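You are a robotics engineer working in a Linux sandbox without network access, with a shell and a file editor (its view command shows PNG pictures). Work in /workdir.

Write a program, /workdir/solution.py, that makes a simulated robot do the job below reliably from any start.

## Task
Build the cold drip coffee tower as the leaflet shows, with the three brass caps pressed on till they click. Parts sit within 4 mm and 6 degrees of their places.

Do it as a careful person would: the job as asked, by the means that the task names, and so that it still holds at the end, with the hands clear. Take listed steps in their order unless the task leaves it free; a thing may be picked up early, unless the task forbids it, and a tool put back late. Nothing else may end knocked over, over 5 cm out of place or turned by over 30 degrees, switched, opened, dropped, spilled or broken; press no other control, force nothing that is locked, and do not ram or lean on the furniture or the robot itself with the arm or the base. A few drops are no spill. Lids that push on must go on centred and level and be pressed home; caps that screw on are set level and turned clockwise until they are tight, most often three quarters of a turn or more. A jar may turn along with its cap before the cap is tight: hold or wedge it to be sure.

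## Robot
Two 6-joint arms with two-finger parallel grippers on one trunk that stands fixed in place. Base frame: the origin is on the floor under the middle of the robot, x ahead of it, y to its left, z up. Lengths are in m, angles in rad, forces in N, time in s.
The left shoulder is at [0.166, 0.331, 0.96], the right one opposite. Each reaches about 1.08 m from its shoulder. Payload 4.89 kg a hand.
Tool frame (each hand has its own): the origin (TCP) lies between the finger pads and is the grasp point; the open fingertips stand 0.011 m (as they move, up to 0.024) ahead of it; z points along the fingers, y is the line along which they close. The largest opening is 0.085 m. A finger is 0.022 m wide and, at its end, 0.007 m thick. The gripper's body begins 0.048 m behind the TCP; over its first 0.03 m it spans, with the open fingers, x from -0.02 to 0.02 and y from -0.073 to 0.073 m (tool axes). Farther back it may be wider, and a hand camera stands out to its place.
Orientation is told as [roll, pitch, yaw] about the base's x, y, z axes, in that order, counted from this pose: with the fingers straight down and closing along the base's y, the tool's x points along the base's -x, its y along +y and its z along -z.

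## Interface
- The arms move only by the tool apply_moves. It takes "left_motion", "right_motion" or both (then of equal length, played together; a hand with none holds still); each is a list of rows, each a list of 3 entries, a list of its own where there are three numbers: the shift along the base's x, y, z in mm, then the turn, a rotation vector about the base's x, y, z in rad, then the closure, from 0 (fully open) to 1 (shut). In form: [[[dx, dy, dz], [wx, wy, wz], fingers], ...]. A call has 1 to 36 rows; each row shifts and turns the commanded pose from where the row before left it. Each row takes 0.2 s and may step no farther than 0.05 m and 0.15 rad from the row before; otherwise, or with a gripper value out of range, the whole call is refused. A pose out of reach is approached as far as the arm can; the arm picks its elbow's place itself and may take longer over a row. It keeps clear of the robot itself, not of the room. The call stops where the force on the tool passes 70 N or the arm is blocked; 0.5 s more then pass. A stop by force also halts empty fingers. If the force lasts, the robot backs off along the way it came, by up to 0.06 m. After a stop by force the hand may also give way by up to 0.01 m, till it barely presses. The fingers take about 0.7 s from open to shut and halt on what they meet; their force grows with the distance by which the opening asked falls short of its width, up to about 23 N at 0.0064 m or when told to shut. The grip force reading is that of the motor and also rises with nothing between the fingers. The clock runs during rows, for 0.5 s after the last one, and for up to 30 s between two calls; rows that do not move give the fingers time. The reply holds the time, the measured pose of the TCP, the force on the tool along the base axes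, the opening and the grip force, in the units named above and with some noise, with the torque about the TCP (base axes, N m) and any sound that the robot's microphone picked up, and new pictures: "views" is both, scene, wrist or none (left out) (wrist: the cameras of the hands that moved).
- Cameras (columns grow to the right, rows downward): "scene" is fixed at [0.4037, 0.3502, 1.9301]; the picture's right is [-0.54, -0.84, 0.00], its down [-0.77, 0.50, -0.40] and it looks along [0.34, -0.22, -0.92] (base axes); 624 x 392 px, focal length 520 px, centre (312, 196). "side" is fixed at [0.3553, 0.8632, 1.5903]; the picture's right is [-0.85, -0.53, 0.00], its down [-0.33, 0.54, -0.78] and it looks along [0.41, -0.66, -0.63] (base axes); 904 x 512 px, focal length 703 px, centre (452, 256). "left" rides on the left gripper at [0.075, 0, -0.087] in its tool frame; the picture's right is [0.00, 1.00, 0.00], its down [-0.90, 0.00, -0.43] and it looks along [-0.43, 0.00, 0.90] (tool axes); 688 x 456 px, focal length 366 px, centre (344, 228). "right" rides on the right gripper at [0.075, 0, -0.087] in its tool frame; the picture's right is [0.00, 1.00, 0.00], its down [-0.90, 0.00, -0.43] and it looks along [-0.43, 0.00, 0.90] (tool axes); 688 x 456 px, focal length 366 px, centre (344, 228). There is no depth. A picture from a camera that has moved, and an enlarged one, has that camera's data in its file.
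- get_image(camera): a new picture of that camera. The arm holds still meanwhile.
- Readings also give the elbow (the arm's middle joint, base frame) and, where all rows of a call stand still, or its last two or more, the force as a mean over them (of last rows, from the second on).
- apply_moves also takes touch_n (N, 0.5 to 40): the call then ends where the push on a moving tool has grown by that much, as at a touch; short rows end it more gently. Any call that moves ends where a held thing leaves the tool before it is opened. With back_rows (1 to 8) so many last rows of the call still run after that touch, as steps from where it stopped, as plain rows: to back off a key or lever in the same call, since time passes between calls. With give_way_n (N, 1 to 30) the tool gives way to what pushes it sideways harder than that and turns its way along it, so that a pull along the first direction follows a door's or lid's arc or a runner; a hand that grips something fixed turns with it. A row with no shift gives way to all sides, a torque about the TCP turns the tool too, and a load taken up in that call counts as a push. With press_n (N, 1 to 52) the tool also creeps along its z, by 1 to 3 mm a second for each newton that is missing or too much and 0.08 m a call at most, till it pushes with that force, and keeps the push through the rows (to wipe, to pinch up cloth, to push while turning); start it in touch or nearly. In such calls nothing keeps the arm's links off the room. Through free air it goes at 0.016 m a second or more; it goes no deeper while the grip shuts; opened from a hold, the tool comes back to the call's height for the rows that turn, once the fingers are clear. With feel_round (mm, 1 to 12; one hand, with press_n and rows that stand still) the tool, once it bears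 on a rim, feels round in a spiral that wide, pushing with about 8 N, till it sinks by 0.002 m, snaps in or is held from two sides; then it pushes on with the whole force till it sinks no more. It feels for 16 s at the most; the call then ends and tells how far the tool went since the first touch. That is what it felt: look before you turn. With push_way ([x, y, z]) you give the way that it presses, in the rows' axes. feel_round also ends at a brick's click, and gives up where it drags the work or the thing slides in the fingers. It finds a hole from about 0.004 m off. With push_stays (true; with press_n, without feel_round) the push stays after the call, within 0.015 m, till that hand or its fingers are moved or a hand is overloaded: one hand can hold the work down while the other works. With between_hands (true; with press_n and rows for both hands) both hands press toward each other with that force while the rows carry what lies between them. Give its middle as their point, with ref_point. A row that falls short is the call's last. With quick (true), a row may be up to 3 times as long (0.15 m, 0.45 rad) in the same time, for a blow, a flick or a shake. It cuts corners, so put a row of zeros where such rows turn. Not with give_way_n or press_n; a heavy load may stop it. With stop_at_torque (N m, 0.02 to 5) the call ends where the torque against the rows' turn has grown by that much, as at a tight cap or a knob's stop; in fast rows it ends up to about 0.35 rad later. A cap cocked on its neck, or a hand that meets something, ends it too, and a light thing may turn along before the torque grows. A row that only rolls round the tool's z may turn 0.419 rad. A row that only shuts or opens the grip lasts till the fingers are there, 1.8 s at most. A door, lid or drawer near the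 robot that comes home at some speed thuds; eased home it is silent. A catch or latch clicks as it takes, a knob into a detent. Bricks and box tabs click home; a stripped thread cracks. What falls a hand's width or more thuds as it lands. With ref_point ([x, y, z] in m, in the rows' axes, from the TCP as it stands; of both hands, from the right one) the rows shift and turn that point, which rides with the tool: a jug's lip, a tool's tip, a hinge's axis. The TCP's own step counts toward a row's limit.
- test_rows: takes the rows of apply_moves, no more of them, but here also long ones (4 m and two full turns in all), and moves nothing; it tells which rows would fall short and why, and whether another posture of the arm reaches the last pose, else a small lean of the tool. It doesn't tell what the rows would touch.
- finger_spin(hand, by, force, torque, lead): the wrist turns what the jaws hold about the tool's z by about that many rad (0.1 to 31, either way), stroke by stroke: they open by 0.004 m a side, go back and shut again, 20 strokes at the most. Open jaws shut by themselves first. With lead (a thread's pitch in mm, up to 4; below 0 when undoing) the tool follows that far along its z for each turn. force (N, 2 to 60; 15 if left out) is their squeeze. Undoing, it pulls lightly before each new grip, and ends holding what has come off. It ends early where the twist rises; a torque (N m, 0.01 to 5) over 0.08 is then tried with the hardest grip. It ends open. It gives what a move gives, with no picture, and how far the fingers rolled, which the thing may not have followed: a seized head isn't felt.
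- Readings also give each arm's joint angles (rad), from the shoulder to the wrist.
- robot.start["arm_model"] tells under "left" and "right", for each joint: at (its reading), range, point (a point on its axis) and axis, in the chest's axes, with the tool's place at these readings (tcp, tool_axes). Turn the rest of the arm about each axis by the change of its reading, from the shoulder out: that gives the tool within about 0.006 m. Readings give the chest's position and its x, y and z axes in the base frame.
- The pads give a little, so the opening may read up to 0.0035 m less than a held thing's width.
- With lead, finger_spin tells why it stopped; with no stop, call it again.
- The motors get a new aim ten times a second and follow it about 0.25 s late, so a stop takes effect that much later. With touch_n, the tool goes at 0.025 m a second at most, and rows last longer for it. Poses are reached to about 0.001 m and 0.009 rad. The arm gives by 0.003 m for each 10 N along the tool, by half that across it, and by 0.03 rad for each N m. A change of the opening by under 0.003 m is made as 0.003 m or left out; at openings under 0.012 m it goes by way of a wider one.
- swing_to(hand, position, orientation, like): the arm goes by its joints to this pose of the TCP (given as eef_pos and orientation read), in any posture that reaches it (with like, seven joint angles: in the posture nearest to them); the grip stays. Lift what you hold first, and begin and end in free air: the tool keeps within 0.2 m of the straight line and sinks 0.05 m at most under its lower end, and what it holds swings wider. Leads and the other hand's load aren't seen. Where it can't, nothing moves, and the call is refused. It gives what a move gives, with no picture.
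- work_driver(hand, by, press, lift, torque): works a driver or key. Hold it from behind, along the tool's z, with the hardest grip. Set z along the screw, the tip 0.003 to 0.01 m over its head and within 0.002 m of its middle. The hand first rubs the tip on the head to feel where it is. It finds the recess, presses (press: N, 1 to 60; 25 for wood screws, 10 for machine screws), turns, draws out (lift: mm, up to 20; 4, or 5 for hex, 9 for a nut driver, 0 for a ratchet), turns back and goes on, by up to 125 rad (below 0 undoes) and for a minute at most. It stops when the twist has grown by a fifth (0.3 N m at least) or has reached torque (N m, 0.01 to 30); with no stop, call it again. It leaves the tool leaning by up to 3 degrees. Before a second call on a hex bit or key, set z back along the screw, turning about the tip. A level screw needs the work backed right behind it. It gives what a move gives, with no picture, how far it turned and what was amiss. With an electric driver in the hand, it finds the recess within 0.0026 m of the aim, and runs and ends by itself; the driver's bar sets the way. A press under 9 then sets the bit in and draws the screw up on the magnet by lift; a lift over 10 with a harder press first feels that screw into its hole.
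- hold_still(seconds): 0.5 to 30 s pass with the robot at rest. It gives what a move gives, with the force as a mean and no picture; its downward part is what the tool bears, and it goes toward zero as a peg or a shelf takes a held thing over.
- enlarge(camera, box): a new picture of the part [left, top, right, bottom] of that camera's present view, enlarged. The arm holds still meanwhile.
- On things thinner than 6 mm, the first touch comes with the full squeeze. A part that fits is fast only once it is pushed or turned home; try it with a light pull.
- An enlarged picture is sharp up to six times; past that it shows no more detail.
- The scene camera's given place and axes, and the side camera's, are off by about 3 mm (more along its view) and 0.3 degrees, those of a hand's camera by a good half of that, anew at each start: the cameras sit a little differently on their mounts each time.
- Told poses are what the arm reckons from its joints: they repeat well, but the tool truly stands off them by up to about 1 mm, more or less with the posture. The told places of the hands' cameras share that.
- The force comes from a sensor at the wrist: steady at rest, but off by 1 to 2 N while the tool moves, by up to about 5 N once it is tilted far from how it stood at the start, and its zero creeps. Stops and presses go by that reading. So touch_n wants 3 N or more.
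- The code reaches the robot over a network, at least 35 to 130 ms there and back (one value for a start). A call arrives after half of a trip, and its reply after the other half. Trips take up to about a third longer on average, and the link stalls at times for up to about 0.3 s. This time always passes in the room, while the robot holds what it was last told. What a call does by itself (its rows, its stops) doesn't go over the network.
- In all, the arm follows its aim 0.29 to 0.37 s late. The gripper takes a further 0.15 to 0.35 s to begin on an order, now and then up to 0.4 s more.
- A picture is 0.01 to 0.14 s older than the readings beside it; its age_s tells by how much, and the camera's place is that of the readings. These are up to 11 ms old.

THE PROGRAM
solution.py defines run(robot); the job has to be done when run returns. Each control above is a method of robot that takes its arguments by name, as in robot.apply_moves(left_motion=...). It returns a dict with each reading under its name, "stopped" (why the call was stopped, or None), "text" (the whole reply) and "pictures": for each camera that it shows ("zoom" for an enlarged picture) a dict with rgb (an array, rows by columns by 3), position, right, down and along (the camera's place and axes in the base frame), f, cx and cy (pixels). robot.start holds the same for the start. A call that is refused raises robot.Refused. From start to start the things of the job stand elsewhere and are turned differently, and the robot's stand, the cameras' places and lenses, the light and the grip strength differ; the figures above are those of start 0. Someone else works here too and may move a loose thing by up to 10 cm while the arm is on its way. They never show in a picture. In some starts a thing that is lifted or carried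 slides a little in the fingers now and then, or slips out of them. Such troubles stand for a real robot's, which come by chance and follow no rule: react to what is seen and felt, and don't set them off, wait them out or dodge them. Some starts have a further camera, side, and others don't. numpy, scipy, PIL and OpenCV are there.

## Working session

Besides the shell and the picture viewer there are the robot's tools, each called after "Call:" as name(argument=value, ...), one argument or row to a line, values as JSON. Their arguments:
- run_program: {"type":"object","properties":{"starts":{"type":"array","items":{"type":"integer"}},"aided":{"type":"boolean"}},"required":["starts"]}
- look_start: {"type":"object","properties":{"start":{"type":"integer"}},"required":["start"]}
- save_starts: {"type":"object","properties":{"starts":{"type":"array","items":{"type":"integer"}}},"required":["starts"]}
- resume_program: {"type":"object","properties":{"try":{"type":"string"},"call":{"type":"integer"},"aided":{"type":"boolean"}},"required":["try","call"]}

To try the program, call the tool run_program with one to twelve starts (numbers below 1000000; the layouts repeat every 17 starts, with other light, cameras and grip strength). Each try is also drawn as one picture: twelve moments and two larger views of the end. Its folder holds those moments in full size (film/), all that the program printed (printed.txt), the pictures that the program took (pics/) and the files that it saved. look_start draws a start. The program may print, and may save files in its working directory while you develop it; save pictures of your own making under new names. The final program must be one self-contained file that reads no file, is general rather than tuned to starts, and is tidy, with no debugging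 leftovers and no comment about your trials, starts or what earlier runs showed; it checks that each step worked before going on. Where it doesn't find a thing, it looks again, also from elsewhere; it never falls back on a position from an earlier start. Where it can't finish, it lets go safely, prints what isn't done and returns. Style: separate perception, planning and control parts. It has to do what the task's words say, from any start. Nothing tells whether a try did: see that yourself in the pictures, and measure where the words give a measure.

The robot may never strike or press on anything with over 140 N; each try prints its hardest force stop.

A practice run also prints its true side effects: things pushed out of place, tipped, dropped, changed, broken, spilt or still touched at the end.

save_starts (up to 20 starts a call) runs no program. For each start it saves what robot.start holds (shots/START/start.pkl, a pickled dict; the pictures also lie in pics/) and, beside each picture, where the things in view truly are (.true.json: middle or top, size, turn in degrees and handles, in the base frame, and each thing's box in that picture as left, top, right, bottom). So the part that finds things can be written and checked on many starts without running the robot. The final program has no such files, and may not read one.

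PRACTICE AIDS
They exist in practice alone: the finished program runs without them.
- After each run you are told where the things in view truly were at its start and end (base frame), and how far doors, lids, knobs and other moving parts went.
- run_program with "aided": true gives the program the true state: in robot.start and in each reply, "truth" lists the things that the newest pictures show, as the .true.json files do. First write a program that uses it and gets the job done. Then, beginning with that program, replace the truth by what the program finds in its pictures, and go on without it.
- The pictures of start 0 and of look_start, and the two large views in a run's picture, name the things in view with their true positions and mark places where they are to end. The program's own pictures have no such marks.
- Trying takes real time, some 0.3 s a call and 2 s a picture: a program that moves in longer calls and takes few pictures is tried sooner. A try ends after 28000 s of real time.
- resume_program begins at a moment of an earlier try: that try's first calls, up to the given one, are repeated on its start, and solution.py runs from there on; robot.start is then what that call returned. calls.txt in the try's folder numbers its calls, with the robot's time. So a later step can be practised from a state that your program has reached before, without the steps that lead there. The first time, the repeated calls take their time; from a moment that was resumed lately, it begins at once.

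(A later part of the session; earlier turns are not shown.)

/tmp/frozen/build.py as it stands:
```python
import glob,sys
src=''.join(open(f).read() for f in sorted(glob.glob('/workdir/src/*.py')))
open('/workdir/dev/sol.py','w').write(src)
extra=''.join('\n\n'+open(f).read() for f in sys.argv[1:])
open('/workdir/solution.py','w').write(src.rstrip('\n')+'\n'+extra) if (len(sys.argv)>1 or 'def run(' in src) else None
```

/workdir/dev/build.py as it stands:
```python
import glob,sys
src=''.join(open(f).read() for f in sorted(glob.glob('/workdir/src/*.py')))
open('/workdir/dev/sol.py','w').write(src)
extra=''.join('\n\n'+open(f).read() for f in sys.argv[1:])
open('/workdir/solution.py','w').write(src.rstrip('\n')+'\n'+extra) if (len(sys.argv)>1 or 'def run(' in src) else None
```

```bash
cd /workdir && python dev/build.py && wc -l solution.py src/*.py && ls runs | tail -30
```

```text
  2331 solution.py
   103 src/a_geometry.py
   365 src/b_shapes.py
   137 src/c_robot_model.py
   280 src/d_perception.py
   366 src/e_finding.py
   466 src/f_planning.py
   165 src/g_control.py
   449 src/h_job.py
  4662 total
022_start3
022_start5
022_start6
022_start7
023_start17
023_start18
023_start19
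023_start20
023_start21
023_start22
023_start23
023_start24
023_start25
023_start26
023_start27
023_start28
024_start11
024_start3
025_start0
025_start1
025_start12
025_start13
025_start15
025_start16
025_start2
025_start4
025_start6
025_start7
025_start8
025_start9
```

```bash
cd /workdir && cat src/a_geometry.py src/b_shapes.py
```

```text
"""Builds the cold drip coffee tower with two arms.

The parts of this file: geometry, the kit's shapes, the world model, perception,
planning, control and the job itself.  Lengths are in metres, tables of shapes
in millimetres, and poses are 4 x 4 matrices in the robot's base frame.
"""
import itertools
from collections import Counter
from dataclasses import dataclass
from functools import cache, cached_property, partial

import cv2
import numpy as np
from scipy import ndimage
from scipy.sparse.csgraph import dijkstra
from scipy.spatial.transform import Rotation

# ============================================================================
# Geometry
# ============================================================================

MM = 0.001
DEG = np.pi / 180
X, Y, Z = np.eye(3)
HANDS = ("left", "right")


def frame(position=(0, 0, 0), rotation=np.eye(3)):
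    pose = np.eye(4)
    pose[:3, :3], pose[:3, 3] = rotation, position
    return pose


def turn(vector):
    """The pose that turns about the origin by a rotation vector."""
    return frame(rotation=Rotation.from_rotvec(vector).as_matrix())


def upright(position, yaw=0.0):
    return frame(position) @ turn(Z * yaw)


def inverse(pose):
    return np.linalg.inv(pose)


def carry(pose, points):
    return np.asarray(points) @ pose[:3, :3].T + pose[:3, 3]


def shifted(pose, shift):
    return frame(shift) @ pose


def twisted(pose, twist, pivot):
    """The pose after a shift twist[:3] and a turn twist[3:] about the pivot."""
    return frame(pivot + twist[:3]) @ turn(twist[3:]) @ frame(-pivot) @ pose


def turn_between(first, second):
    return Rotation.from_matrix(second[:3, :3] @ first[:3, :3].T).as_rotvec()


def blend(first, second, share):
    twist = np.r_[second[:3, 3] - first[:3, 3], turn_between(first, second)]
    return twisted(first, share * twist, first[:3, 3])


def norm(vectors):
    return np.sqrt(np.sum(np.square(vectors), axis=-1))


def unit(vectors):
    return vectors / np.maximum(norm(vectors), 1e-12)[..., None]


def apart(first, second):
    """The distance between two poses' origins."""
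    return norm(first[:3, 3] - second[:3, 3])


def yaw_of(pose):
    return np.arctan2(pose[1, 0], pose[0, 0])


def lean_of(pose):
    return np.arccos(np.clip(pose[2, 2], -1, 1))


def circle(radius, height, count, phase=0.5):
    angles = (np.arange(count) + phase) * 2 * np.pi / count
    return np.c_[radius * np.cos(angles), radius * np.sin(angles), np.full(count, height)]


def grid(*axes):
    return np.stack(np.meshgrid(*axes, indexing="ij"), -1).reshape(-1, len(axes))


def steps(reach, step):
    count = int(round(reach / step))
    return np.arange(-count, count + 1) * step


# ============================================================================
# The kit's shapes
# ============================================================================

def ring_edge(radius, height):
    """Points and tangents along a level circle."""
    points = circle(radius, height, int(np.clip(radius / (0.5 * MM), 10, 48)))
    return points, unit(np.cross(Z, points))


def line_edge(start, end):
    """Points and tangents along a straight edge."""
    start, end = np.asarray(start, float), np.asarray(end, float)
    count = int(np.clip(norm(end - start) / (2 * MM), 1, 24))
    shares = (np.arange(count)[:, None] + 0.5) / count
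    return start + shares * (end - start), np.tile(unit(end - start), (count, 1))


class Lathe:
    """A solid of revolution, given by its closed (radius, height) profile."""

    CELL, BORDER = 0.25 * MM, 8 * MM

    def __init__(self, colour, profile, at=(0, 0, 0), trust=1.0):
        self.profile = np.array(profile, float) * MM
        self.colour, self.at, self.trust = colour, np.array(at) * MM, trust
        (_, low), (wide, high) = self.profile.min(0), self.profile.max(0)
        self.corners = self.at + [[-wide, -wide, low], [wide, wide, high]]
        self.hull = self.at + np.vstack([circle(radius, height, 16, 0) for radius, height in self.profile])
        self.origin = np.array([0, low - self.BORDER])
        self.extent = np.array([wide + self.BORDER, high + self.BORDER]) - self.origin
        columns, rows = np.ceil(self.extent / self.CELL).astype(int) + 1
        solid = np.zeros((rows, columns), np.uint8)
        cv2.fillPoly(solid, [np.round((self.profile - self.origin) / self.CELL).astype(np.int32)], 1)
        self.field = self.CELL * (ndimage.distance_transform_edt(1 - solid)
                                  - np.maximum(ndimage.distance_transform_edt(solid) - 1, 0))

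    def samples(self, pose):
        """Points inside the posed solid, on a few heights."""
        hull, chance, samples = carry(pose, self.hull), np.random.default_rng(0), []
        low, high = hull.min(0), hull.max(0)
        count = int(np.clip((high - low)[2] / (10 * MM), 1, 5))
        wanted = int(np.clip(norm((high - low)[:2]) / (3 * MM), 8, 32) / count ** 0.5)
        for height in low[2] + (np.arange(count) + 0.5) / count * (high - low)[2]:
            points = np.c_[chance.uniform(low[:2], high[:2], (1500, 2)), np.full(1500, height)]
            samples.append(points[self.distance(carry(inverse(pose), points)) < 0.3 * MM][:wanted])
        return np.vstack(samples)

    def skin(self):
        """Points spread over the surface."""
        rings = []
        for start, end in zip(self.profile, np.roll(self.profile, -1, 0)):
            for radius, height in np.linspace(start, end, int(norm(end - start) / (14 * MM)) + 1, endpoint=False):
                rings.append(circle(radius, height, int(np.clip(radius / (2.5 * MM), 4, 12))))
        return self.at + np.vstack(rings)

    def distance(self, points):
        points = points - self.at
        plane = np.stack([np.hypot(points[:, 0], points[:, 1]), points[:, 2]], -1) - self.origin
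        inside = np.clip(plane, 0, self.extent)
        cell = np.round(inside / self.CELL).astype(int)
        return self.field[cell[:, 1], cell[:, 0]] + norm(plane - inside)

    def edges(self, eye):
        """The creases, and the outlines as seen from the eye."""
        eye = eye - self.at
        away, bearing = max(np.hypot(eye[0], eye[1]), 1e-6), np.arctan2(eye[1], eye[0])
        runs = unit(np.roll(self.profile, -1, 0) - self.profile)
        for k, ((r0, z0), (r1, z1)) in enumerate(zip(self.profile, np.roll(self.profile, -1, 0))):
            if r0 > 0 and runs[k] @ runs[k - 1] < np.cos(33 * DEG):
                yield ring_edge(r0, z0)
            elif r0 > 0 and runs[k - 1, 1] > 0.05:
                points, tangents = ring_edge(r0, z0)
                facing = np.c_[points[:, :2] @ eye[:2] / r0 - r0, z0 - eye[2] + 0 * points[:, 0]] @ runs[[k - 1, k], ::-1].T
                yield points[facing.prod(1) < 0], tangents[facing.prod(1) < 0]
            if runs[k, 1] > 0.05 and r0 + r1 > 0:
                cosine = (r0 + runs[k, 0] / runs[k, 1] * (eye[2] - z0)) / away
                if abs(cosine) < 1:
                    for angle in (bearing - np.arccos(cosine), bearing + np.arccos(cosine)):
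                        out = np.array([np.cos(angle), np.sin(angle), 0])
                        yield line_edge(r0 * out + z0 * Z, r1 * out + z1 * Z)


class Block:
    """A box that stands on the point `at`, with upright (x, y, radius) holes."""

    def __init__(self, colour, size, at=(0, 0, 0), holes=(), trust=1.0):
        self.half = np.array(size) * MM / 2
        self.at = np.array(at) * MM + self.half[2] * Z
        self.holes = np.array(holes, float).reshape(-1, 3) * MM
        self.colour, self.trust = colour, trust
        self.corners = self.at + [-self.half, self.half]
        self.hull = grid(*self.corners.T)

    def border(self, outward):
        """Points in the top face's plane, so far outside its edge."""
        shares = grid(np.linspace(-1, 1, 7), np.linspace(-1, 1, 7), [1])
        return self.at + shares[np.abs(shares[:, :2]).max(1) == 1] * (self.half + [outward, outward, 0])

    def samples(self, pose):
        """Points on the posed top face."""
        points = np.vstack([self.border(-6 * MM), self.border(-20 * MM)])
        return carry(pose, points[self.distance(points) < 0.3 * MM])

    def skin(self):
        """Points spread over the top and the bottom."""
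        points = self.at + self.half * grid(np.linspace(-1, 1, 11), np.linspace(-1, 1, 11), [-1, 1])
        return np.vstack([points[self.distance(points) < 0.3 * MM]]
                         + [self.at + circle(radius, -self.half[2], 6) + [x, y, 0] for x, y, radius in self.holes])

    def distance(self, points):
        points = points - self.at
        over = np.abs(points) - self.half
        distance = norm(np.maximum(over, 0)) + np.minimum(over.max(1), 0)
        for x, y, radius in self.holes:
            within = radius - np.hypot(points[:, 0] - x, points[:, 1] - y)
            distance = np.where((within > 0) & (distance > 0), np.hypot(within, distance),
                                np.maximum(distance, within))
        return distance

    def edges(self, eye):
        square = np.array([[1, 1, 1], [-1, 1, 1], [-1, -1, 1], [1, -1, 1]]) * self.half
        for start, end in zip(square, np.roll(square, 1, 0)):
            yield line_edge(start, end)
            yield line_edge(start * [1, 1, -1], end * [1, 1, -1])
        for x, y, radius in self.holes:
            points, tangents = ring_edge(radius, self.half[2])
            yield points + [x, y, 0], tangents


class Shape:
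    """A union of solids in the frame of a thing, whose origin is its foot."""

    def __init__(self, *solids):
        self.solids = solids
        corners = np.vstack([solid.corners for solid in solids])
        self.low, self.high = corners.min(0), corners.max(0)
        self.hull, self.box = np.vstack([solid.hull for solid in solids]), grid(*zip(self.low, self.high))
        self.middle, self.radius = (self.low + self.high) / 2, norm(self.high - self.low) / 2

    @cached_property
    def skin(self):
        return np.vstack([solid.skin() for solid in self.solids])

    def distance(self, points, within, opaque=False):
        """Signed distances of the points, cut off at `within`."""
        distance = np.full(len(points), float(within))
        for solid in self.solids:
            if not (opaque and solid.colour == "glass"):
                near = np.all((points > solid.corners[0] - within) & (points < solid.corners[1] + within), 1)
                distance[near] = np.minimum(distance[near], solid.distance(points[near]))
        return distance

    def outline(self, eye):
        """Points, tangents, outward directions and weights of the edges that a camera at the eye may see."""
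        edges = [(points + solid.at, tangents, unit(points * [1, 1, 0]), np.full(len(points), solid.trust))
                 for solid in self.solids if solid.trust for points, tangents in solid.edges(eye)]
        return [np.concatenate(column) for column in zip(*edges)]


def pin(length, chamfer, at):
    return Lathe("brass", [(0, 0), (5, 0), (5, length - chamfer), (5 - chamfer, length), (0, length)], at)


def post(colour, length):
    body = [(0, 17), (6, 17), (6, 0), (11.5, 0), (11.5, 20), (10.3, 23), (11.5, 26), (11.5, length - 26),
            (10.3, length - 23), (11.5, length - 20), (11.5, length), (0, length)]
    return Shape(Lathe(colour, body), pin(27, 2, (0, 0, length)))


def band(colour, inner, outer, low, high, at=(0, 0, 0)):
    return Lathe(colour, [(inner, low), (outer, low), (outer, high), (inner, high)], at)


def glass(profile):
    return Lathe("glass", profile, trust=0.35)


PINS = [(-70, -66), (70, -66), (0, 73)]
RACK_SLOTS = {"globe": (0, 115, 32), "chamber": (0, 15, 21), "funnel": (0, -70, 48), "needle": (0, -135, 5)}
POST_SLOTS = [(x, y, 10) for x in (-60, 0, 60) for y in (-30, 30)]
STAND_HEIGHT = 25

SHAPES = {
    "base": Shape(Block("walnut", (196, 196, 20), trust=0.25), band("brass", 38, 42, 20, 24),
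                  *[pin(15, 1.5, (x, y, 20)) for x, y in PINS]),
    "plate": Shape(Block("walnut", (180, 180, 12), holes=[(0, 0, 28.7)] + [(x, y, 6) for x, y in PINS])),
    "long post": post("walnut", 135),
    "short post": post("beech", 105),
    "carafe": Shape(glass([(0, 0), (34, 0), (36, 2), (36, 36), (26.3, 64), (26.3, 82), (23.7, 82),
                           (23.7, 64), (33.4, 36), (33.4, 3), (0, 3)]), band("black", 26, 27, 66, 77)),
    "funnel": Shape(Lathe("steel", [(3, 0), (5, 0), (6, 8), (22.5, 20), (22.5, 26), (28, 26), (28, 40), (24, 40),
                                    (24, 28), (20, 27), (20, 21), (3, 9)])),
    "chamber": Shape(glass([(2.5, 0), (4.5, 0), (6, 9), (27.5, 21), (27.5, 80), (25, 80), (25, 22), (2.5, 10)]),
                     band("brass", 27.5, 34, 45, 50)),
    "sieve": Shape(Lathe("black", [(0, 0), (22, 0), (23.6, 5), (23.6, 50), (28, 50), (28, 62), (22, 62), (22, 4),
                                   (0, 4)])),
    "spreader": Shape(Lathe("white", [(0, 0), (18.5, 0), (20.3, 2), (20.3, 7), (27, 7), (27, 10), (7, 10), (8, 23),
                                      (6, 25), (0, 25)])),
    "cap": Shape(Lathe("brass", [(0, 17), (6.2, 17), (6.2, 0), (11, 0), (11, 3), (10.2, 4.2), (11, 6), (11, 18),
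                                 (8.8, 23.5), (3.5, 27.5), (0, 28)])),
    "globe": Shape(glass([(3, 0), (5, 0), (6, 9), (27, 21), (27, 40), (42.5, 57), (46, 75), (41, 93), (26.8, 109),
                          (26.8, 122), (24.5, 122), (24.5, 108), (39, 92), (44, 75), (40.5, 58), (25, 41),
                          (25, 22), (3, 10)]), band("brass", 27, 34, 34, 39)),
    "stopper": Shape(Lathe("beech", [(4, 0), (21.5, 0), (23.6, 2.5), (23.6, 7), (29, 7), (29, 18), (28, 19),
                                     (5.8, 19), (4, 16)])),
    "needle": Shape(Lathe("brass", [(0, 0), (1.5, 0), (3, 5), (3, 100), (10, 100), (10, 114), (8, 116), (0, 116)])),
    "glass rack": Shape(Block("white", (90, 330, 10), (0, 0, 56),
                              holes=[(0, 115, 28.5), (0, 15, 28.5), (0, -70, 20), (0, -135, 4)]),
                        Block(None, (90, 10, 56), (0, -160, 0), trust=0.3),
                        Block(None, (90, 10, 56), (0, 160, 0), trust=0.3),
                        band(None, 4, 10, 66, 105, (0, -135, 0))),
    "post rack": Shape(Block("white", (170, 110, 10)), *[Lathe(None, [(0, 0), (5, 0), (5, 15), (0, 15)], slot, 0)
                                                         for slot in POST_SLOTS]),
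    "stand": Shape(*[Block("white", (210, 12, STAND_HEIGHT), (0, y, 0)) for y in (-45, 45)]),
    "leaflet": Shape(Block("white", (297, 420, 4))),
}
# What tells the square boards' quarter turns apart.
SHAPES["base marks"] = Shape(*SHAPES["base"].solids[2:])
SHAPES["plate marks"] = Shape(*[Lathe(None, [(0, 11.8), (6, 12), (0, 12)], (x, y, 0)) for x, y in PINS])

# For the things that aren't round: the turn about the upright after which they look much the same.
YAW_PERIODS = {"base": np.pi / 2, "plate": np.pi / 2, "glass rack": np.pi, "post rack": np.pi, "stand": np.pi,
               "leaflet": 2 * np.pi}


@cache
def rest_pose(kind, lean=0):
    """The pose of a thing that rests on a level at this lean (degrees), with its middle over the origin."""
    pose, shape = turn(Y * lean * DEG), SHAPES[kind]
    return shifted(pose, -carry(pose, shape.hull)[:, 2].min() * Z - carry(pose, shape.middle) * [1, 1, 0])


# The leans (degrees) at which things come to rest on a level after a fall, the likeliest first.
REST_LEANS = {"long post": (90, 0), "short post": (90, 0), "carafe": (102, 90, 0, 180), "funnel": (48, 180, 0),
              "chamber": (75, 43, 90, 102, 180, 0), "sieve": (84, 0, 180), "spreader": (0, 145, 180), "cap": (90, 0),
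              "globe": (70, 79, 62, 44, 106, 116, 180, 0), "stopper": (0, 180, 90), "needle": (86,)}


@dataclass(eq=False)
class Thing:
    kind: str
    pose: np.ndarray
    placed: bool = False

    @property
    def shape(self):
        return SHAPES[self.kind]

    @property
    def position(self):
        return self.pose[:3, 3]

    @property
    def middle(self):
        return carry(self.pose, self.shape.middle)

    @property
    def bottom(self):
        return carry(self.pose, self.shape.hull)[:, 2].min()

    def moved(self, motion):
        return Thing(self.kind, motion @ self.pose)


def distance_to(things, points, within, opaque=False):
    """The signed distance of each point from the nearest thing, cut off at `within`."""
    distance, (x, y, z) = np.full(len(points), float(within)), points.T.copy()
    for thing in things:
        box = carry(thing.pose, thing.shape.box)
        low, high = box.min(0) - within, box.max(0) + within
        near = np.flatnonzero((z < high[2]) & (y > low[1]) & (y < high[1]) & (x > low[0]) & (x < high[0]))
        if len(near):
            local = (points[near] - thing.position) @ thing.pose[:3, :3]
            distance[near] = np.minimum(distance[near], thing.shape.distance(local, within, opaque))
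    return distance


TABLE_HEIGHT, TABLE_EDGE = 0.74, 0.6
# What is to be found, in the order in which one thing's pixels are best told from the next one's.
KIT = {"base": 1, "plate": 2, "leaflet": 1, "glass rack": 1, "short post": 3, "long post": 3, "globe": 1,
       "funnel": 1, "needle": 1, "sieve": 1, "chamber": 1, "carafe": 1, "stopper": 1, "spreader": 1, "cap": 3}
FIXTURES = ("leaflet", "glass rack", "post rack", "stand")


class World:
    """The things on the table as far as they are known, and for the lost kinds the poses they were last thought in."""

    def __init__(self, things=()):
        self.things, self.lost = list(things), {}

    def all(self, kind, placed=None):
        return [thing for thing in self.things if thing.kind == kind and placed in (None, thing.placed)]

    def without(self, *things):
        return [thing for thing in self.things if thing not in things]

    def missing(self):
        return {kind: count - len(self.all(kind)) for kind, count in KIT.items() if len(self.all(kind)) < count}

    def lose(self, thing, *other_poses):
        self.things.remove(thing)
        self.lost.setdefault(thing.kind, []).extend([thing.pose, *other_poses])

    def free_slots(self, kind):
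        """The empty places in racks and on stands that are made for this kind of thing."""
        if kind == "plate":
            slots = [stand.pose @ frame(Z * STAND_HEIGHT * MM) for stand in self.all("stand")]
        elif kind.endswith("post"):
            slots = [rack.pose @ frame(np.array(slot) * MM) for rack in self.all("post rack") for slot in POST_SLOTS]
        elif kind in RACK_SLOTS:
            slots = [rack.pose @ frame(np.array(RACK_SLOTS[kind]) * MM) for rack in self.all("glass rack")]
        else:
            slots = []
        taken = [thing.position for thing in self.things if thing.kind not in FIXTURES]
        return [slot for slot in slots if all(norm(position - slot[:3, 3]) > 20 * MM for position in taken)]

    def add(self, thing):
        """Adds a thing, and the stand or rack that it shows the place of."""
        self.things.append(thing)
        on_stand = abs(thing.position[2] - TABLE_HEIGHT - STAND_HEIGHT * MM) < 5 * MM
        if thing.kind == "plate" and on_stand and len(self.all("stand")) < KIT["plate"]:
            self.things.append(Thing("stand", upright(np.r_[thing.position[:2], TABLE_HEIGHT], yaw_of(thing.pose) + np.pi / 2)))
        posts = self.all("long post") + self.all("short post")
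        if len(posts) == len(POST_SLOTS) and not self.all("post rack"):
            places = np.array([post.position[:2] for post in posts])
            lengthwise = np.linalg.svd(places - places.mean(0))[2][0]
            self.things.append(Thing("post rack", upright(np.r_[places.mean(0), TABLE_HEIGHT], np.arctan2(*lengthwise[::-1]))))


@dataclass(frozen=True)
class Step:
    """A step of the leaflet: a kind of part, what bears it, its foot's place on that (mm) and how deep it goes in."""
    name: str
    kind: str
    bearers: tuple
    seat: tuple
    depth: float

    def target(self, built):
        """The part's pose in the tower, from the parts built in so far."""
        feet = np.array([carry(built[name].pose, np.array(self.seat) * MM) for name in self.bearers])
        if len(feet) == 1:
            return upright(feet[0])
        holes = np.array(PINS) * MM @ [1, 1j]
        yaw = np.angle(np.vdot(holes - holes.mean(), feet[:, :2] @ [1, 1j]))
        return upright(feet.mean(0), yaw) @ frame((-holes.mean().real, -holes.mean().imag, 0))


def leaflet_steps(base):
    """The leaflet's steps in their order; of three like parts the farthest goes first."""
    corners = sorted(range(3), key=lambda k: -carry(base.pose, np.r_[PINS[k], 0] * MM)[0])
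    return [Step("carafe", "carafe", ("base",), (0, 0, 20), 4),
            Step("funnel", "funnel", ("carafe",), (0, 0, 56), 26),
            *[Step(f"long post {k}", "long post", ("base",), (*PINS[k], 20), 15) for k in corners],
            Step("lower plate", "plate", tuple(f"long post {k}" for k in range(3)), (0, 0, 135), 27),
            Step("chamber", "chamber", ("lower plate",), (0, 0, -33), 45),
            Step("sieve", "sieve", ("chamber",), (0, 0, 30), 50),
            Step("spreader", "spreader", ("sieve",), (0, 0, 55), 7),
            *[Step(f"short post {k}", "short post", (f"long post {k}",), (0, 0, 147), 15) for k in corners],
            Step("upper plate", "plate", tuple(f"short post {k}" for k in range(3)), (0, 0, 105), 27),
            *[Step(f"cap {k}", "cap", (f"short post {k}",), (0, 0, 117), 15) for k in corners],
            Step("globe", "globe", ("upper plate",), (0, 0, -22), 34),
            Step("stopper", "stopper", ("globe",), (0, 0, 115), 7),
            Step("needle", "needle", ("stopper",), (0, 0, -81), 100)]
```

```bash
cd /workdir && cat src/d_perception.py
```

```text
# ============================================================================
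# Perception
# ============================================================================

# The limits of each colour in (brightness, red over green, green over blue), against the table's grey.
COLOURS = {
    "grey": [(-0.7, 0.25), (-0.06, 0.06), (-0.06, 0.06)],
    "white": [(0.17, 2), (-0.03, 0.09), (-0.05, 0.09)],
    "black": [(-4, -0.55), (-0.12, 0.08), (-0.15, 0.08)],
    "steel": [(-1.6, -0.1), (-0.1, 0.07), (-0.15, 0.07)],
    "glass": [(-0.8, 0.6), (-0.25, -0.045), (-0.1, 0.1)],
    "walnut": [(-1.7, 0.1), (0.16, 0.5), (0.0, 0.29)],
    "beech": [(-0.9, 0.5), (0.1, 0.25), (0.2, 0.44)],
    "brass": [(-1.6, 1), (0.02, 0.45), (0.4, 2)],
}
COLOUR_BLUR = (0.1, 0.03, 0.05)


def in_sight(eye, points, things):
    """Which points have nothing opaque between them and the eye."""
    marks, rays = np.r_[1:8, 8:60:2.5, 60:300:5] * MM, eye - points
    probes = points[:, None] + unit(rays)[:, None] * np.minimum(marks, norm(rays)[:, None])[..., None]
    inside = distance_to(things, probes.reshape(-1, 3), 1 * MM, opaque=True) < -0.3 * MM
    return ~inside.reshape(-1, len(marks)).any(1)


class View:
    """A picture and the camera that took it."""

    def __init__(self, picture, camera, blockers=np.zeros((0, 4)), grey=None):
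        self.picture, self.rgb = picture, np.asarray(picture["rgb"])
        self.focal, self.centre = picture["f"], np.array([picture["cx"], picture["cy"]])
        self.size = np.array(self.rgb.shape[1::-1])
        self.camera, self.eye, self.blockers, self.grey = camera, camera[:3, 3], blockers, grey
        self.gradients, self.shares = {}, {}

    def taken_from(self, camera, blockers):
        """The same picture, with the camera and the robot thought to be elsewhere."""
        return View(self.picture, camera, blockers, self.grey)

    def tints(self):
        red, green, blue = cv2.split(np.log(cv2.GaussianBlur(self.rgb.astype(np.float32), (0, 0), 0.7) + 8))
        return np.dstack([(red + green + blue) / 3, red - green, green - blue])

    def share(self, colour):
        """For each pixel, how well it fits the colour, from 0 to 1."""
        if colour not in self.shares:
            tints, (low, high) = self.tints() - np.float32(self.grey), np.float32(COLOURS[colour]).T
            depth = np.minimum(tints - low, high - tints) / np.float32(COLOUR_BLUR)
            self.shares[colour] = np.clip(0.5 + depth.min(2), 0, 1).astype(np.float16)
        return self.shares[colour]

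    def at(self, image, points):
        columns, rows = self.project(points)[0].astype(int).T
        return image[rows, columns].astype(float)

    def uncovered(self, things, floor):
        """A mask of the pixels that show neither the robot nor a part of the things that rises over the floor's height."""
        mask = np.ones(self.rgb.shape[:2], np.uint8)
        for pixel, depth, radius in zip(*self.project(self.blockers[:, :3]), self.blockers[:, 3]):
            if depth > radius + 15 * MM:
                cv2.circle(mask, tuple(map(int, pixel)), int(self.focal * (1.15 * radius + 1.5 * MM) / depth), 0, -1)
        for thing in things:
            for solid in thing.shape.solids:
                corners = carry(thing.pose, solid.hull)
                pixels, depth = self.project(corners)
                if depth.min() > 20 * MM and corners[:, 2].max() > floor + 2 * MM:
                    hull = cv2.convexHull(pixels.astype(np.int32))
                    cv2.fillConvexPoly(mask, hull, 0)
                    cv2.polylines(mask, [hull], True, 0, 4)
        return mask

    def project(self, points):
        """Pixels (from the picture's corner) and depths of points."""
        local = (points - self.eye) @ self.camera[:3, :3]
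        depth = np.maximum(local[..., 2], 1e-3)
        return self.centre + self.focal * local[..., :2] / depth[..., None], depth

    def pixel_size(self, point):
        return self.project(point)[1] / self.focal

    def frames(self, pixels, border=3):
        return np.all((pixels > border) & (pixels < self.size - border), -1)

    def pixel_motion(self, points, motions):
        """How the pixels of points move with their motions (points by motions by 3)."""
        pixels, depth = self.project(points)
        local = motions @ self.camera[:3, :3]
        sideways = local[..., :2] - ((pixels - self.centre) / self.focal)[:, None] * local[..., 2:]
        return sideways * (self.focal / depth)[:, None, None]

    def behind_robot(self, points):
        rays, centres = points - self.eye, self.blockers[:, :3] - self.eye
        along = unit(rays) @ centres.T
        hit = np.sum(centres ** 2, 1) - along ** 2 < (self.blockers[:, 3] + 1.5 * MM) ** 2
        return np.any(hit & (along > 0) & (along < norm(rays)[:, None]), 1)

    def sees(self, points, things):
        """Which points lie in the picture with nothing opaque before them."""
        seen = self.frames(self.project(points)[0]) & ~self.behind_robot(points)
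        seen[seen] = in_sight(self.eye, points[seen], things)
        return seen

    def contrast(self, pixels, normals, detail):
        """Squared contrast across and along edges through the pixels, at a scale of `detail` pixels."""
        shrink = 2 ** max(int(np.log2(max(detail, 1))), 0)
        if shrink not in self.gradients:
            image = cv2.resize(self.rgb.astype(np.float32), None, fx=1 / shrink, fy=1 / shrink,
                               interpolation=cv2.INTER_AREA)
            image = np.log(cv2.GaussianBlur(image, (0, 0), 0.8) + 30)
            grey = image.mean(2, keepdims=True)
            image = np.concatenate([grey, 1.2 * cv2.GaussianBlur(image - grey, (0, 0), 0.6)], 2)
            dx, dy = (cv2.Scharr(image, -1, *order, scale=1 / 32) for order in ((1, 0), (0, 1)))
            self.gradients[shrink] = np.dstack([(dx * dx).sum(2), (dx * dy).sum(2), (dy * dy).sum(2)])
        where = (pixels / shrink - 0.5).astype(np.float32)
        xx, xy, yy = np.moveaxis(cv2.remap(self.gradients[shrink], where, None, cv2.INTER_LINEAR), -1, 0)
        nx, ny = normals[:, :1], normals[:, 1:]
        across = xx * nx * nx + 2 * xy * nx * ny + yy * ny * ny
        return across, xx + yy - across


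FAINT_EDGE = 0.022


@dataclass
class Freedom:
    """How a pose may be wrong: twists of one standard deviation about a pivot."""
    twists: np.ndarray
    pivot: np.ndarray

    @classmethod
    def about(cls, pose, shifts, turns=(0, 0, 0)):
        """Shifts (mm) along and turns (degrees) about the axes of a pose."""
        axes, none = pose[:3, :3].T, np.zeros((3, 3))
        twists = np.block([[axes * np.c_[shifts] * MM, none], [none, axes * np.c_[turns] * DEG]])
        return cls(twists[norm(twists) > 0], pose[:3, 3].copy())

    @classmethod
    def level(cls, pivot, across, up, swing=0.0, lean=0.0):
        """Shifts across and up (mm), a swing about the upright and a lean (degrees)."""
        sizes = np.r_[across * MM, across * MM, up * MM, lean * DEG, lean * DEG, swing * DEG]
        twists = np.diag(sizes)[[0, 1, 5, 2, 3, 4]]
        return cls(twists[norm(twists) > 0], np.array(pivot))

    def motions(self, points):
        return self.twists[:, :3] + np.cross(self.twists[:, 3:], (points - self.pivot)[:, None])

    def apply(self, pose, amounts):
        return twisted(pose, amounts @ self.twists, self.pivot)


@dataclass
class Fit:
    """A motion that brings some things onto their picture, and the share of their edges that bear it out."""
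    motion: np.ndarray
    support: float = 0.0
    seen: float = 0.0


class EdgeFitter:
    """Finds the common motion that lays some things' edges on the edges in some views.

    Without being moved, the things may seem wider by about `swell`, and higher by about `rise`.
    """

    def __init__(self, parts, views, others=(), swell=0.3 * MM, rise=0.4 * MM):
        self.parts, self.views, self.others, self.swell, self.rise = parts, views, list(others), swell, rise

    def edges(self, motion):
        """For each view, the edge points that it sees after the motion, with their directions and weights."""
        moved, result = [part.moved(motion) for part in self.parts], []
        for view in self.views:
            outlines = []
            for part, there in zip(self.parts, moved):
                points, tangents, outward, weights = part.shape.outline(carry(inverse(there.pose), view.eye))
                directions = np.stack([tangents, outward], 1) @ there.pose[:3, :3].T
                outlines.append((carry(part.pose, points), directions, weights))
            points, directions, weights = (np.concatenate(column) for column in zip(*outlines))
            seen = view.sees(carry(motion, points), self.others + moved)
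            if seen.sum() >= 8:
                result.append((view, points[seen], directions[seen], weights[seen]))
        return result

    @staticmethod
    def in_picture(view, points, directions):
        along = unit(view.pixel_motion(points, directions[:, :1])[:, 0])
        return *view.project(points), along[:, ::-1] * [1, -1]

    def search(self, start, freedom, amounts, detail):
        """The best score of the edges at any row of amounts, and that row."""
        scores, total = np.zeros(len(amounts)), 1e-9
        for view, points, directions, weights in self.edges(start):
            points = carry(start, points)
            pixels, depth, normals = self.in_picture(view, points, directions)
            moved = pixels[:, None] + amounts @ view.pixel_motion(points, freedom.motions(points))
            across, along = view.contrast(moved, normals, detail * view.focal / np.median(depth))
            scores += weights @ (np.maximum(across - 3 * along, 0) / (across + along + (2 * FAINT_EDGE) ** 2))
            total += weights.sum()
        best = np.argmax(scores / total - 0.004 * np.sum(amounts ** 2, 1))
        return scores[best] / (total + 20), amounts[best]

    def measure(self, view, points, directions, reach):
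        """The offsets (m) from model edges to the picture's nearest edges, and how clear those are."""
        pixels, depth, normals = self.in_picture(view, points, directions)
        scale = view.focal / np.median(depth)
        detail = max(reach * scale / 4, 1.0)
        spread = max(reach * scale, 2.0)
        offsets = np.linspace(-1.5, 1.5, 19) * spread
        across, along = view.contrast(pixels[:, None] + normals[:, None] * offsets[:, None], normals, detail)
        strength = np.sqrt(np.maximum(across, 0))
        clear = np.maximum(across - 2 * along, 0) / (across + along + FAINT_EDGE ** 2)
        peak = (strength[:, 1:-1] >= strength[:, :-2]) & (strength[:, 1:-1] > strength[:, 2:])
        merit = peak * (clear * strength ** 0.25)[:, 1:-1] * np.exp(-(offsets[1:-1] / spread) ** 2)
        rows, best = np.arange(len(points)), merit.argmax(1) + 1
        before, top, after = (strength[rows, best + k] for k in (-1, 0, 1))
        fine = np.clip(0.5 * (after - before) / np.maximum(2 * top - before - after, 1e-9), -1, 1)
        offset = (offsets[best] + fine * (offsets[1] - offsets[0])) * depth / view.focal
        return normals * (depth / view.focal)[:, None], offset, clear[rows, best] * peak.any(1), spread / scale

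    def refine(self, start, freedom, amounts, reaches):
        fit, amounts = Fit(freedom.apply(start, amounts)), np.r_[amounts, 0, 0]
        for reach in reaches:
            edges = self.edges(fit.motion)
            for _ in range(3):
                matrix, pull, found, total = np.eye(len(amounts)), -amounts, 0.0, 0.0
                for view, points, directions, weights in edges:
                    points = carry(fit.motion, points)
                    seeming = np.stack([self.swell * directions[:, 1], self.rise * Z + 0 * points], 1)
                    normals, offset, clear, spread = self.measure(view, points + amounts[-2:] @ seeming, directions, reach)
                    motions = np.concatenate([freedom.motions(points), seeming], 1)
                    slopes = np.einsum("nkj,nj->nk", view.pixel_motion(points, motions), normals)
                    near = 1 / (1 + (2.5 * offset / spread) ** 2)
                    noise = np.hypot(0.15 * MM, spread / 4) ** 2 * max(len(points) / 12, 1)
                    weighted = slopes.T * (weights * clear * near / noise)
                    matrix, pull = matrix + weighted @ slopes, pull + weighted @ offset
                    found += weights @ (np.minimum(clear / 0.4, 1) * (np.abs(offset) < 0.6 * spread))
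                    total += weights.sum()
                amounts = amounts + np.linalg.solve(matrix, pull)
                fit = Fit(freedom.apply(start, amounts[:-2]), found / max(total, 1), total)
        return fit

    def trials(self, freedom, searched, step):
        """Rows of amounts along the first few twists, in steps of this size."""
        lever = np.r_[1, 1, 1, [0.7 * max(part.shape.radius for part in self.parts)] * 3]
        return grid(*[steps(2.5, min(step / size, 2.5)) if k < searched else [0.0]
                      for k, size in enumerate(norm(freedom.twists * lever))])

    def fit(self, freedom, searched=2, step=1.0 * MM, start=np.eye(4)):
        """Searches along the first few twists, then refines all of them."""
        _, amounts = self.search(start, freedom, self.trials(freedom, searched, step), step)
        return self.refine(start, freedom, amounts, [1.5 * step, 0.9 * MM, 0.5 * MM])


class PadEdges:
    """The straight edges of the open finger pads, as the hand's camera sees them."""

    LINES = [((11.5, 43.7, -25), (11.5, 43.7, 5)), ((11.5, 48.8, -25), (11.5, 48.8, 5)),
             ((-10.5, 42.6, -20), (-10.5, 42.6, 5)), ((-5.5, 42.6, 11), (6.5, 42.6, 11)),
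             ((11.5, 44, 7.2), (11.5, 48.4, 7.2)), ((11.5, 44, -26.4), (11.5, 48.4, -26.4))]
    at, colour, trust = np.zeros(3), "glass", 1.0
    hull = corners = np.array([[-11, -50, -27], [11, 50, 11]]) * MM

    def edges(self, eye):
        for (start, end), side in itertools.product(self.LINES, (1, -1)):
            start, end = (np.array(point) * [1, side, 1] * MM for point in (start, end))
            for share in (0, 1 / 3, 2 / 3):
                yield line_edge(start + share * (end - start), start + (share + 1 / 3) * (end - start))


SHAPES["pads"] = Shape(PadEdges())


def calibrate_mount(views):
    """Where a hand's camera truly sits in the tool frame, from its views of the open fingers."""
    views = [View(view.picture, CAMERA_MOUNT) for view in views]
    freedom = Freedom.about(CAMERA_MOUNT, (2, 2, 2.5), (0.15, 0.15, 0.15))
    fit = EdgeFitter([Thing("pads", np.eye(4))], views, swell=0, rise=0).fit(freedom, searched=3, step=0.6 * MM)
    return inverse(fit.motion) @ CAMERA_MOUNT if fit.support > 0.4 else CAMERA_MOUNT
```

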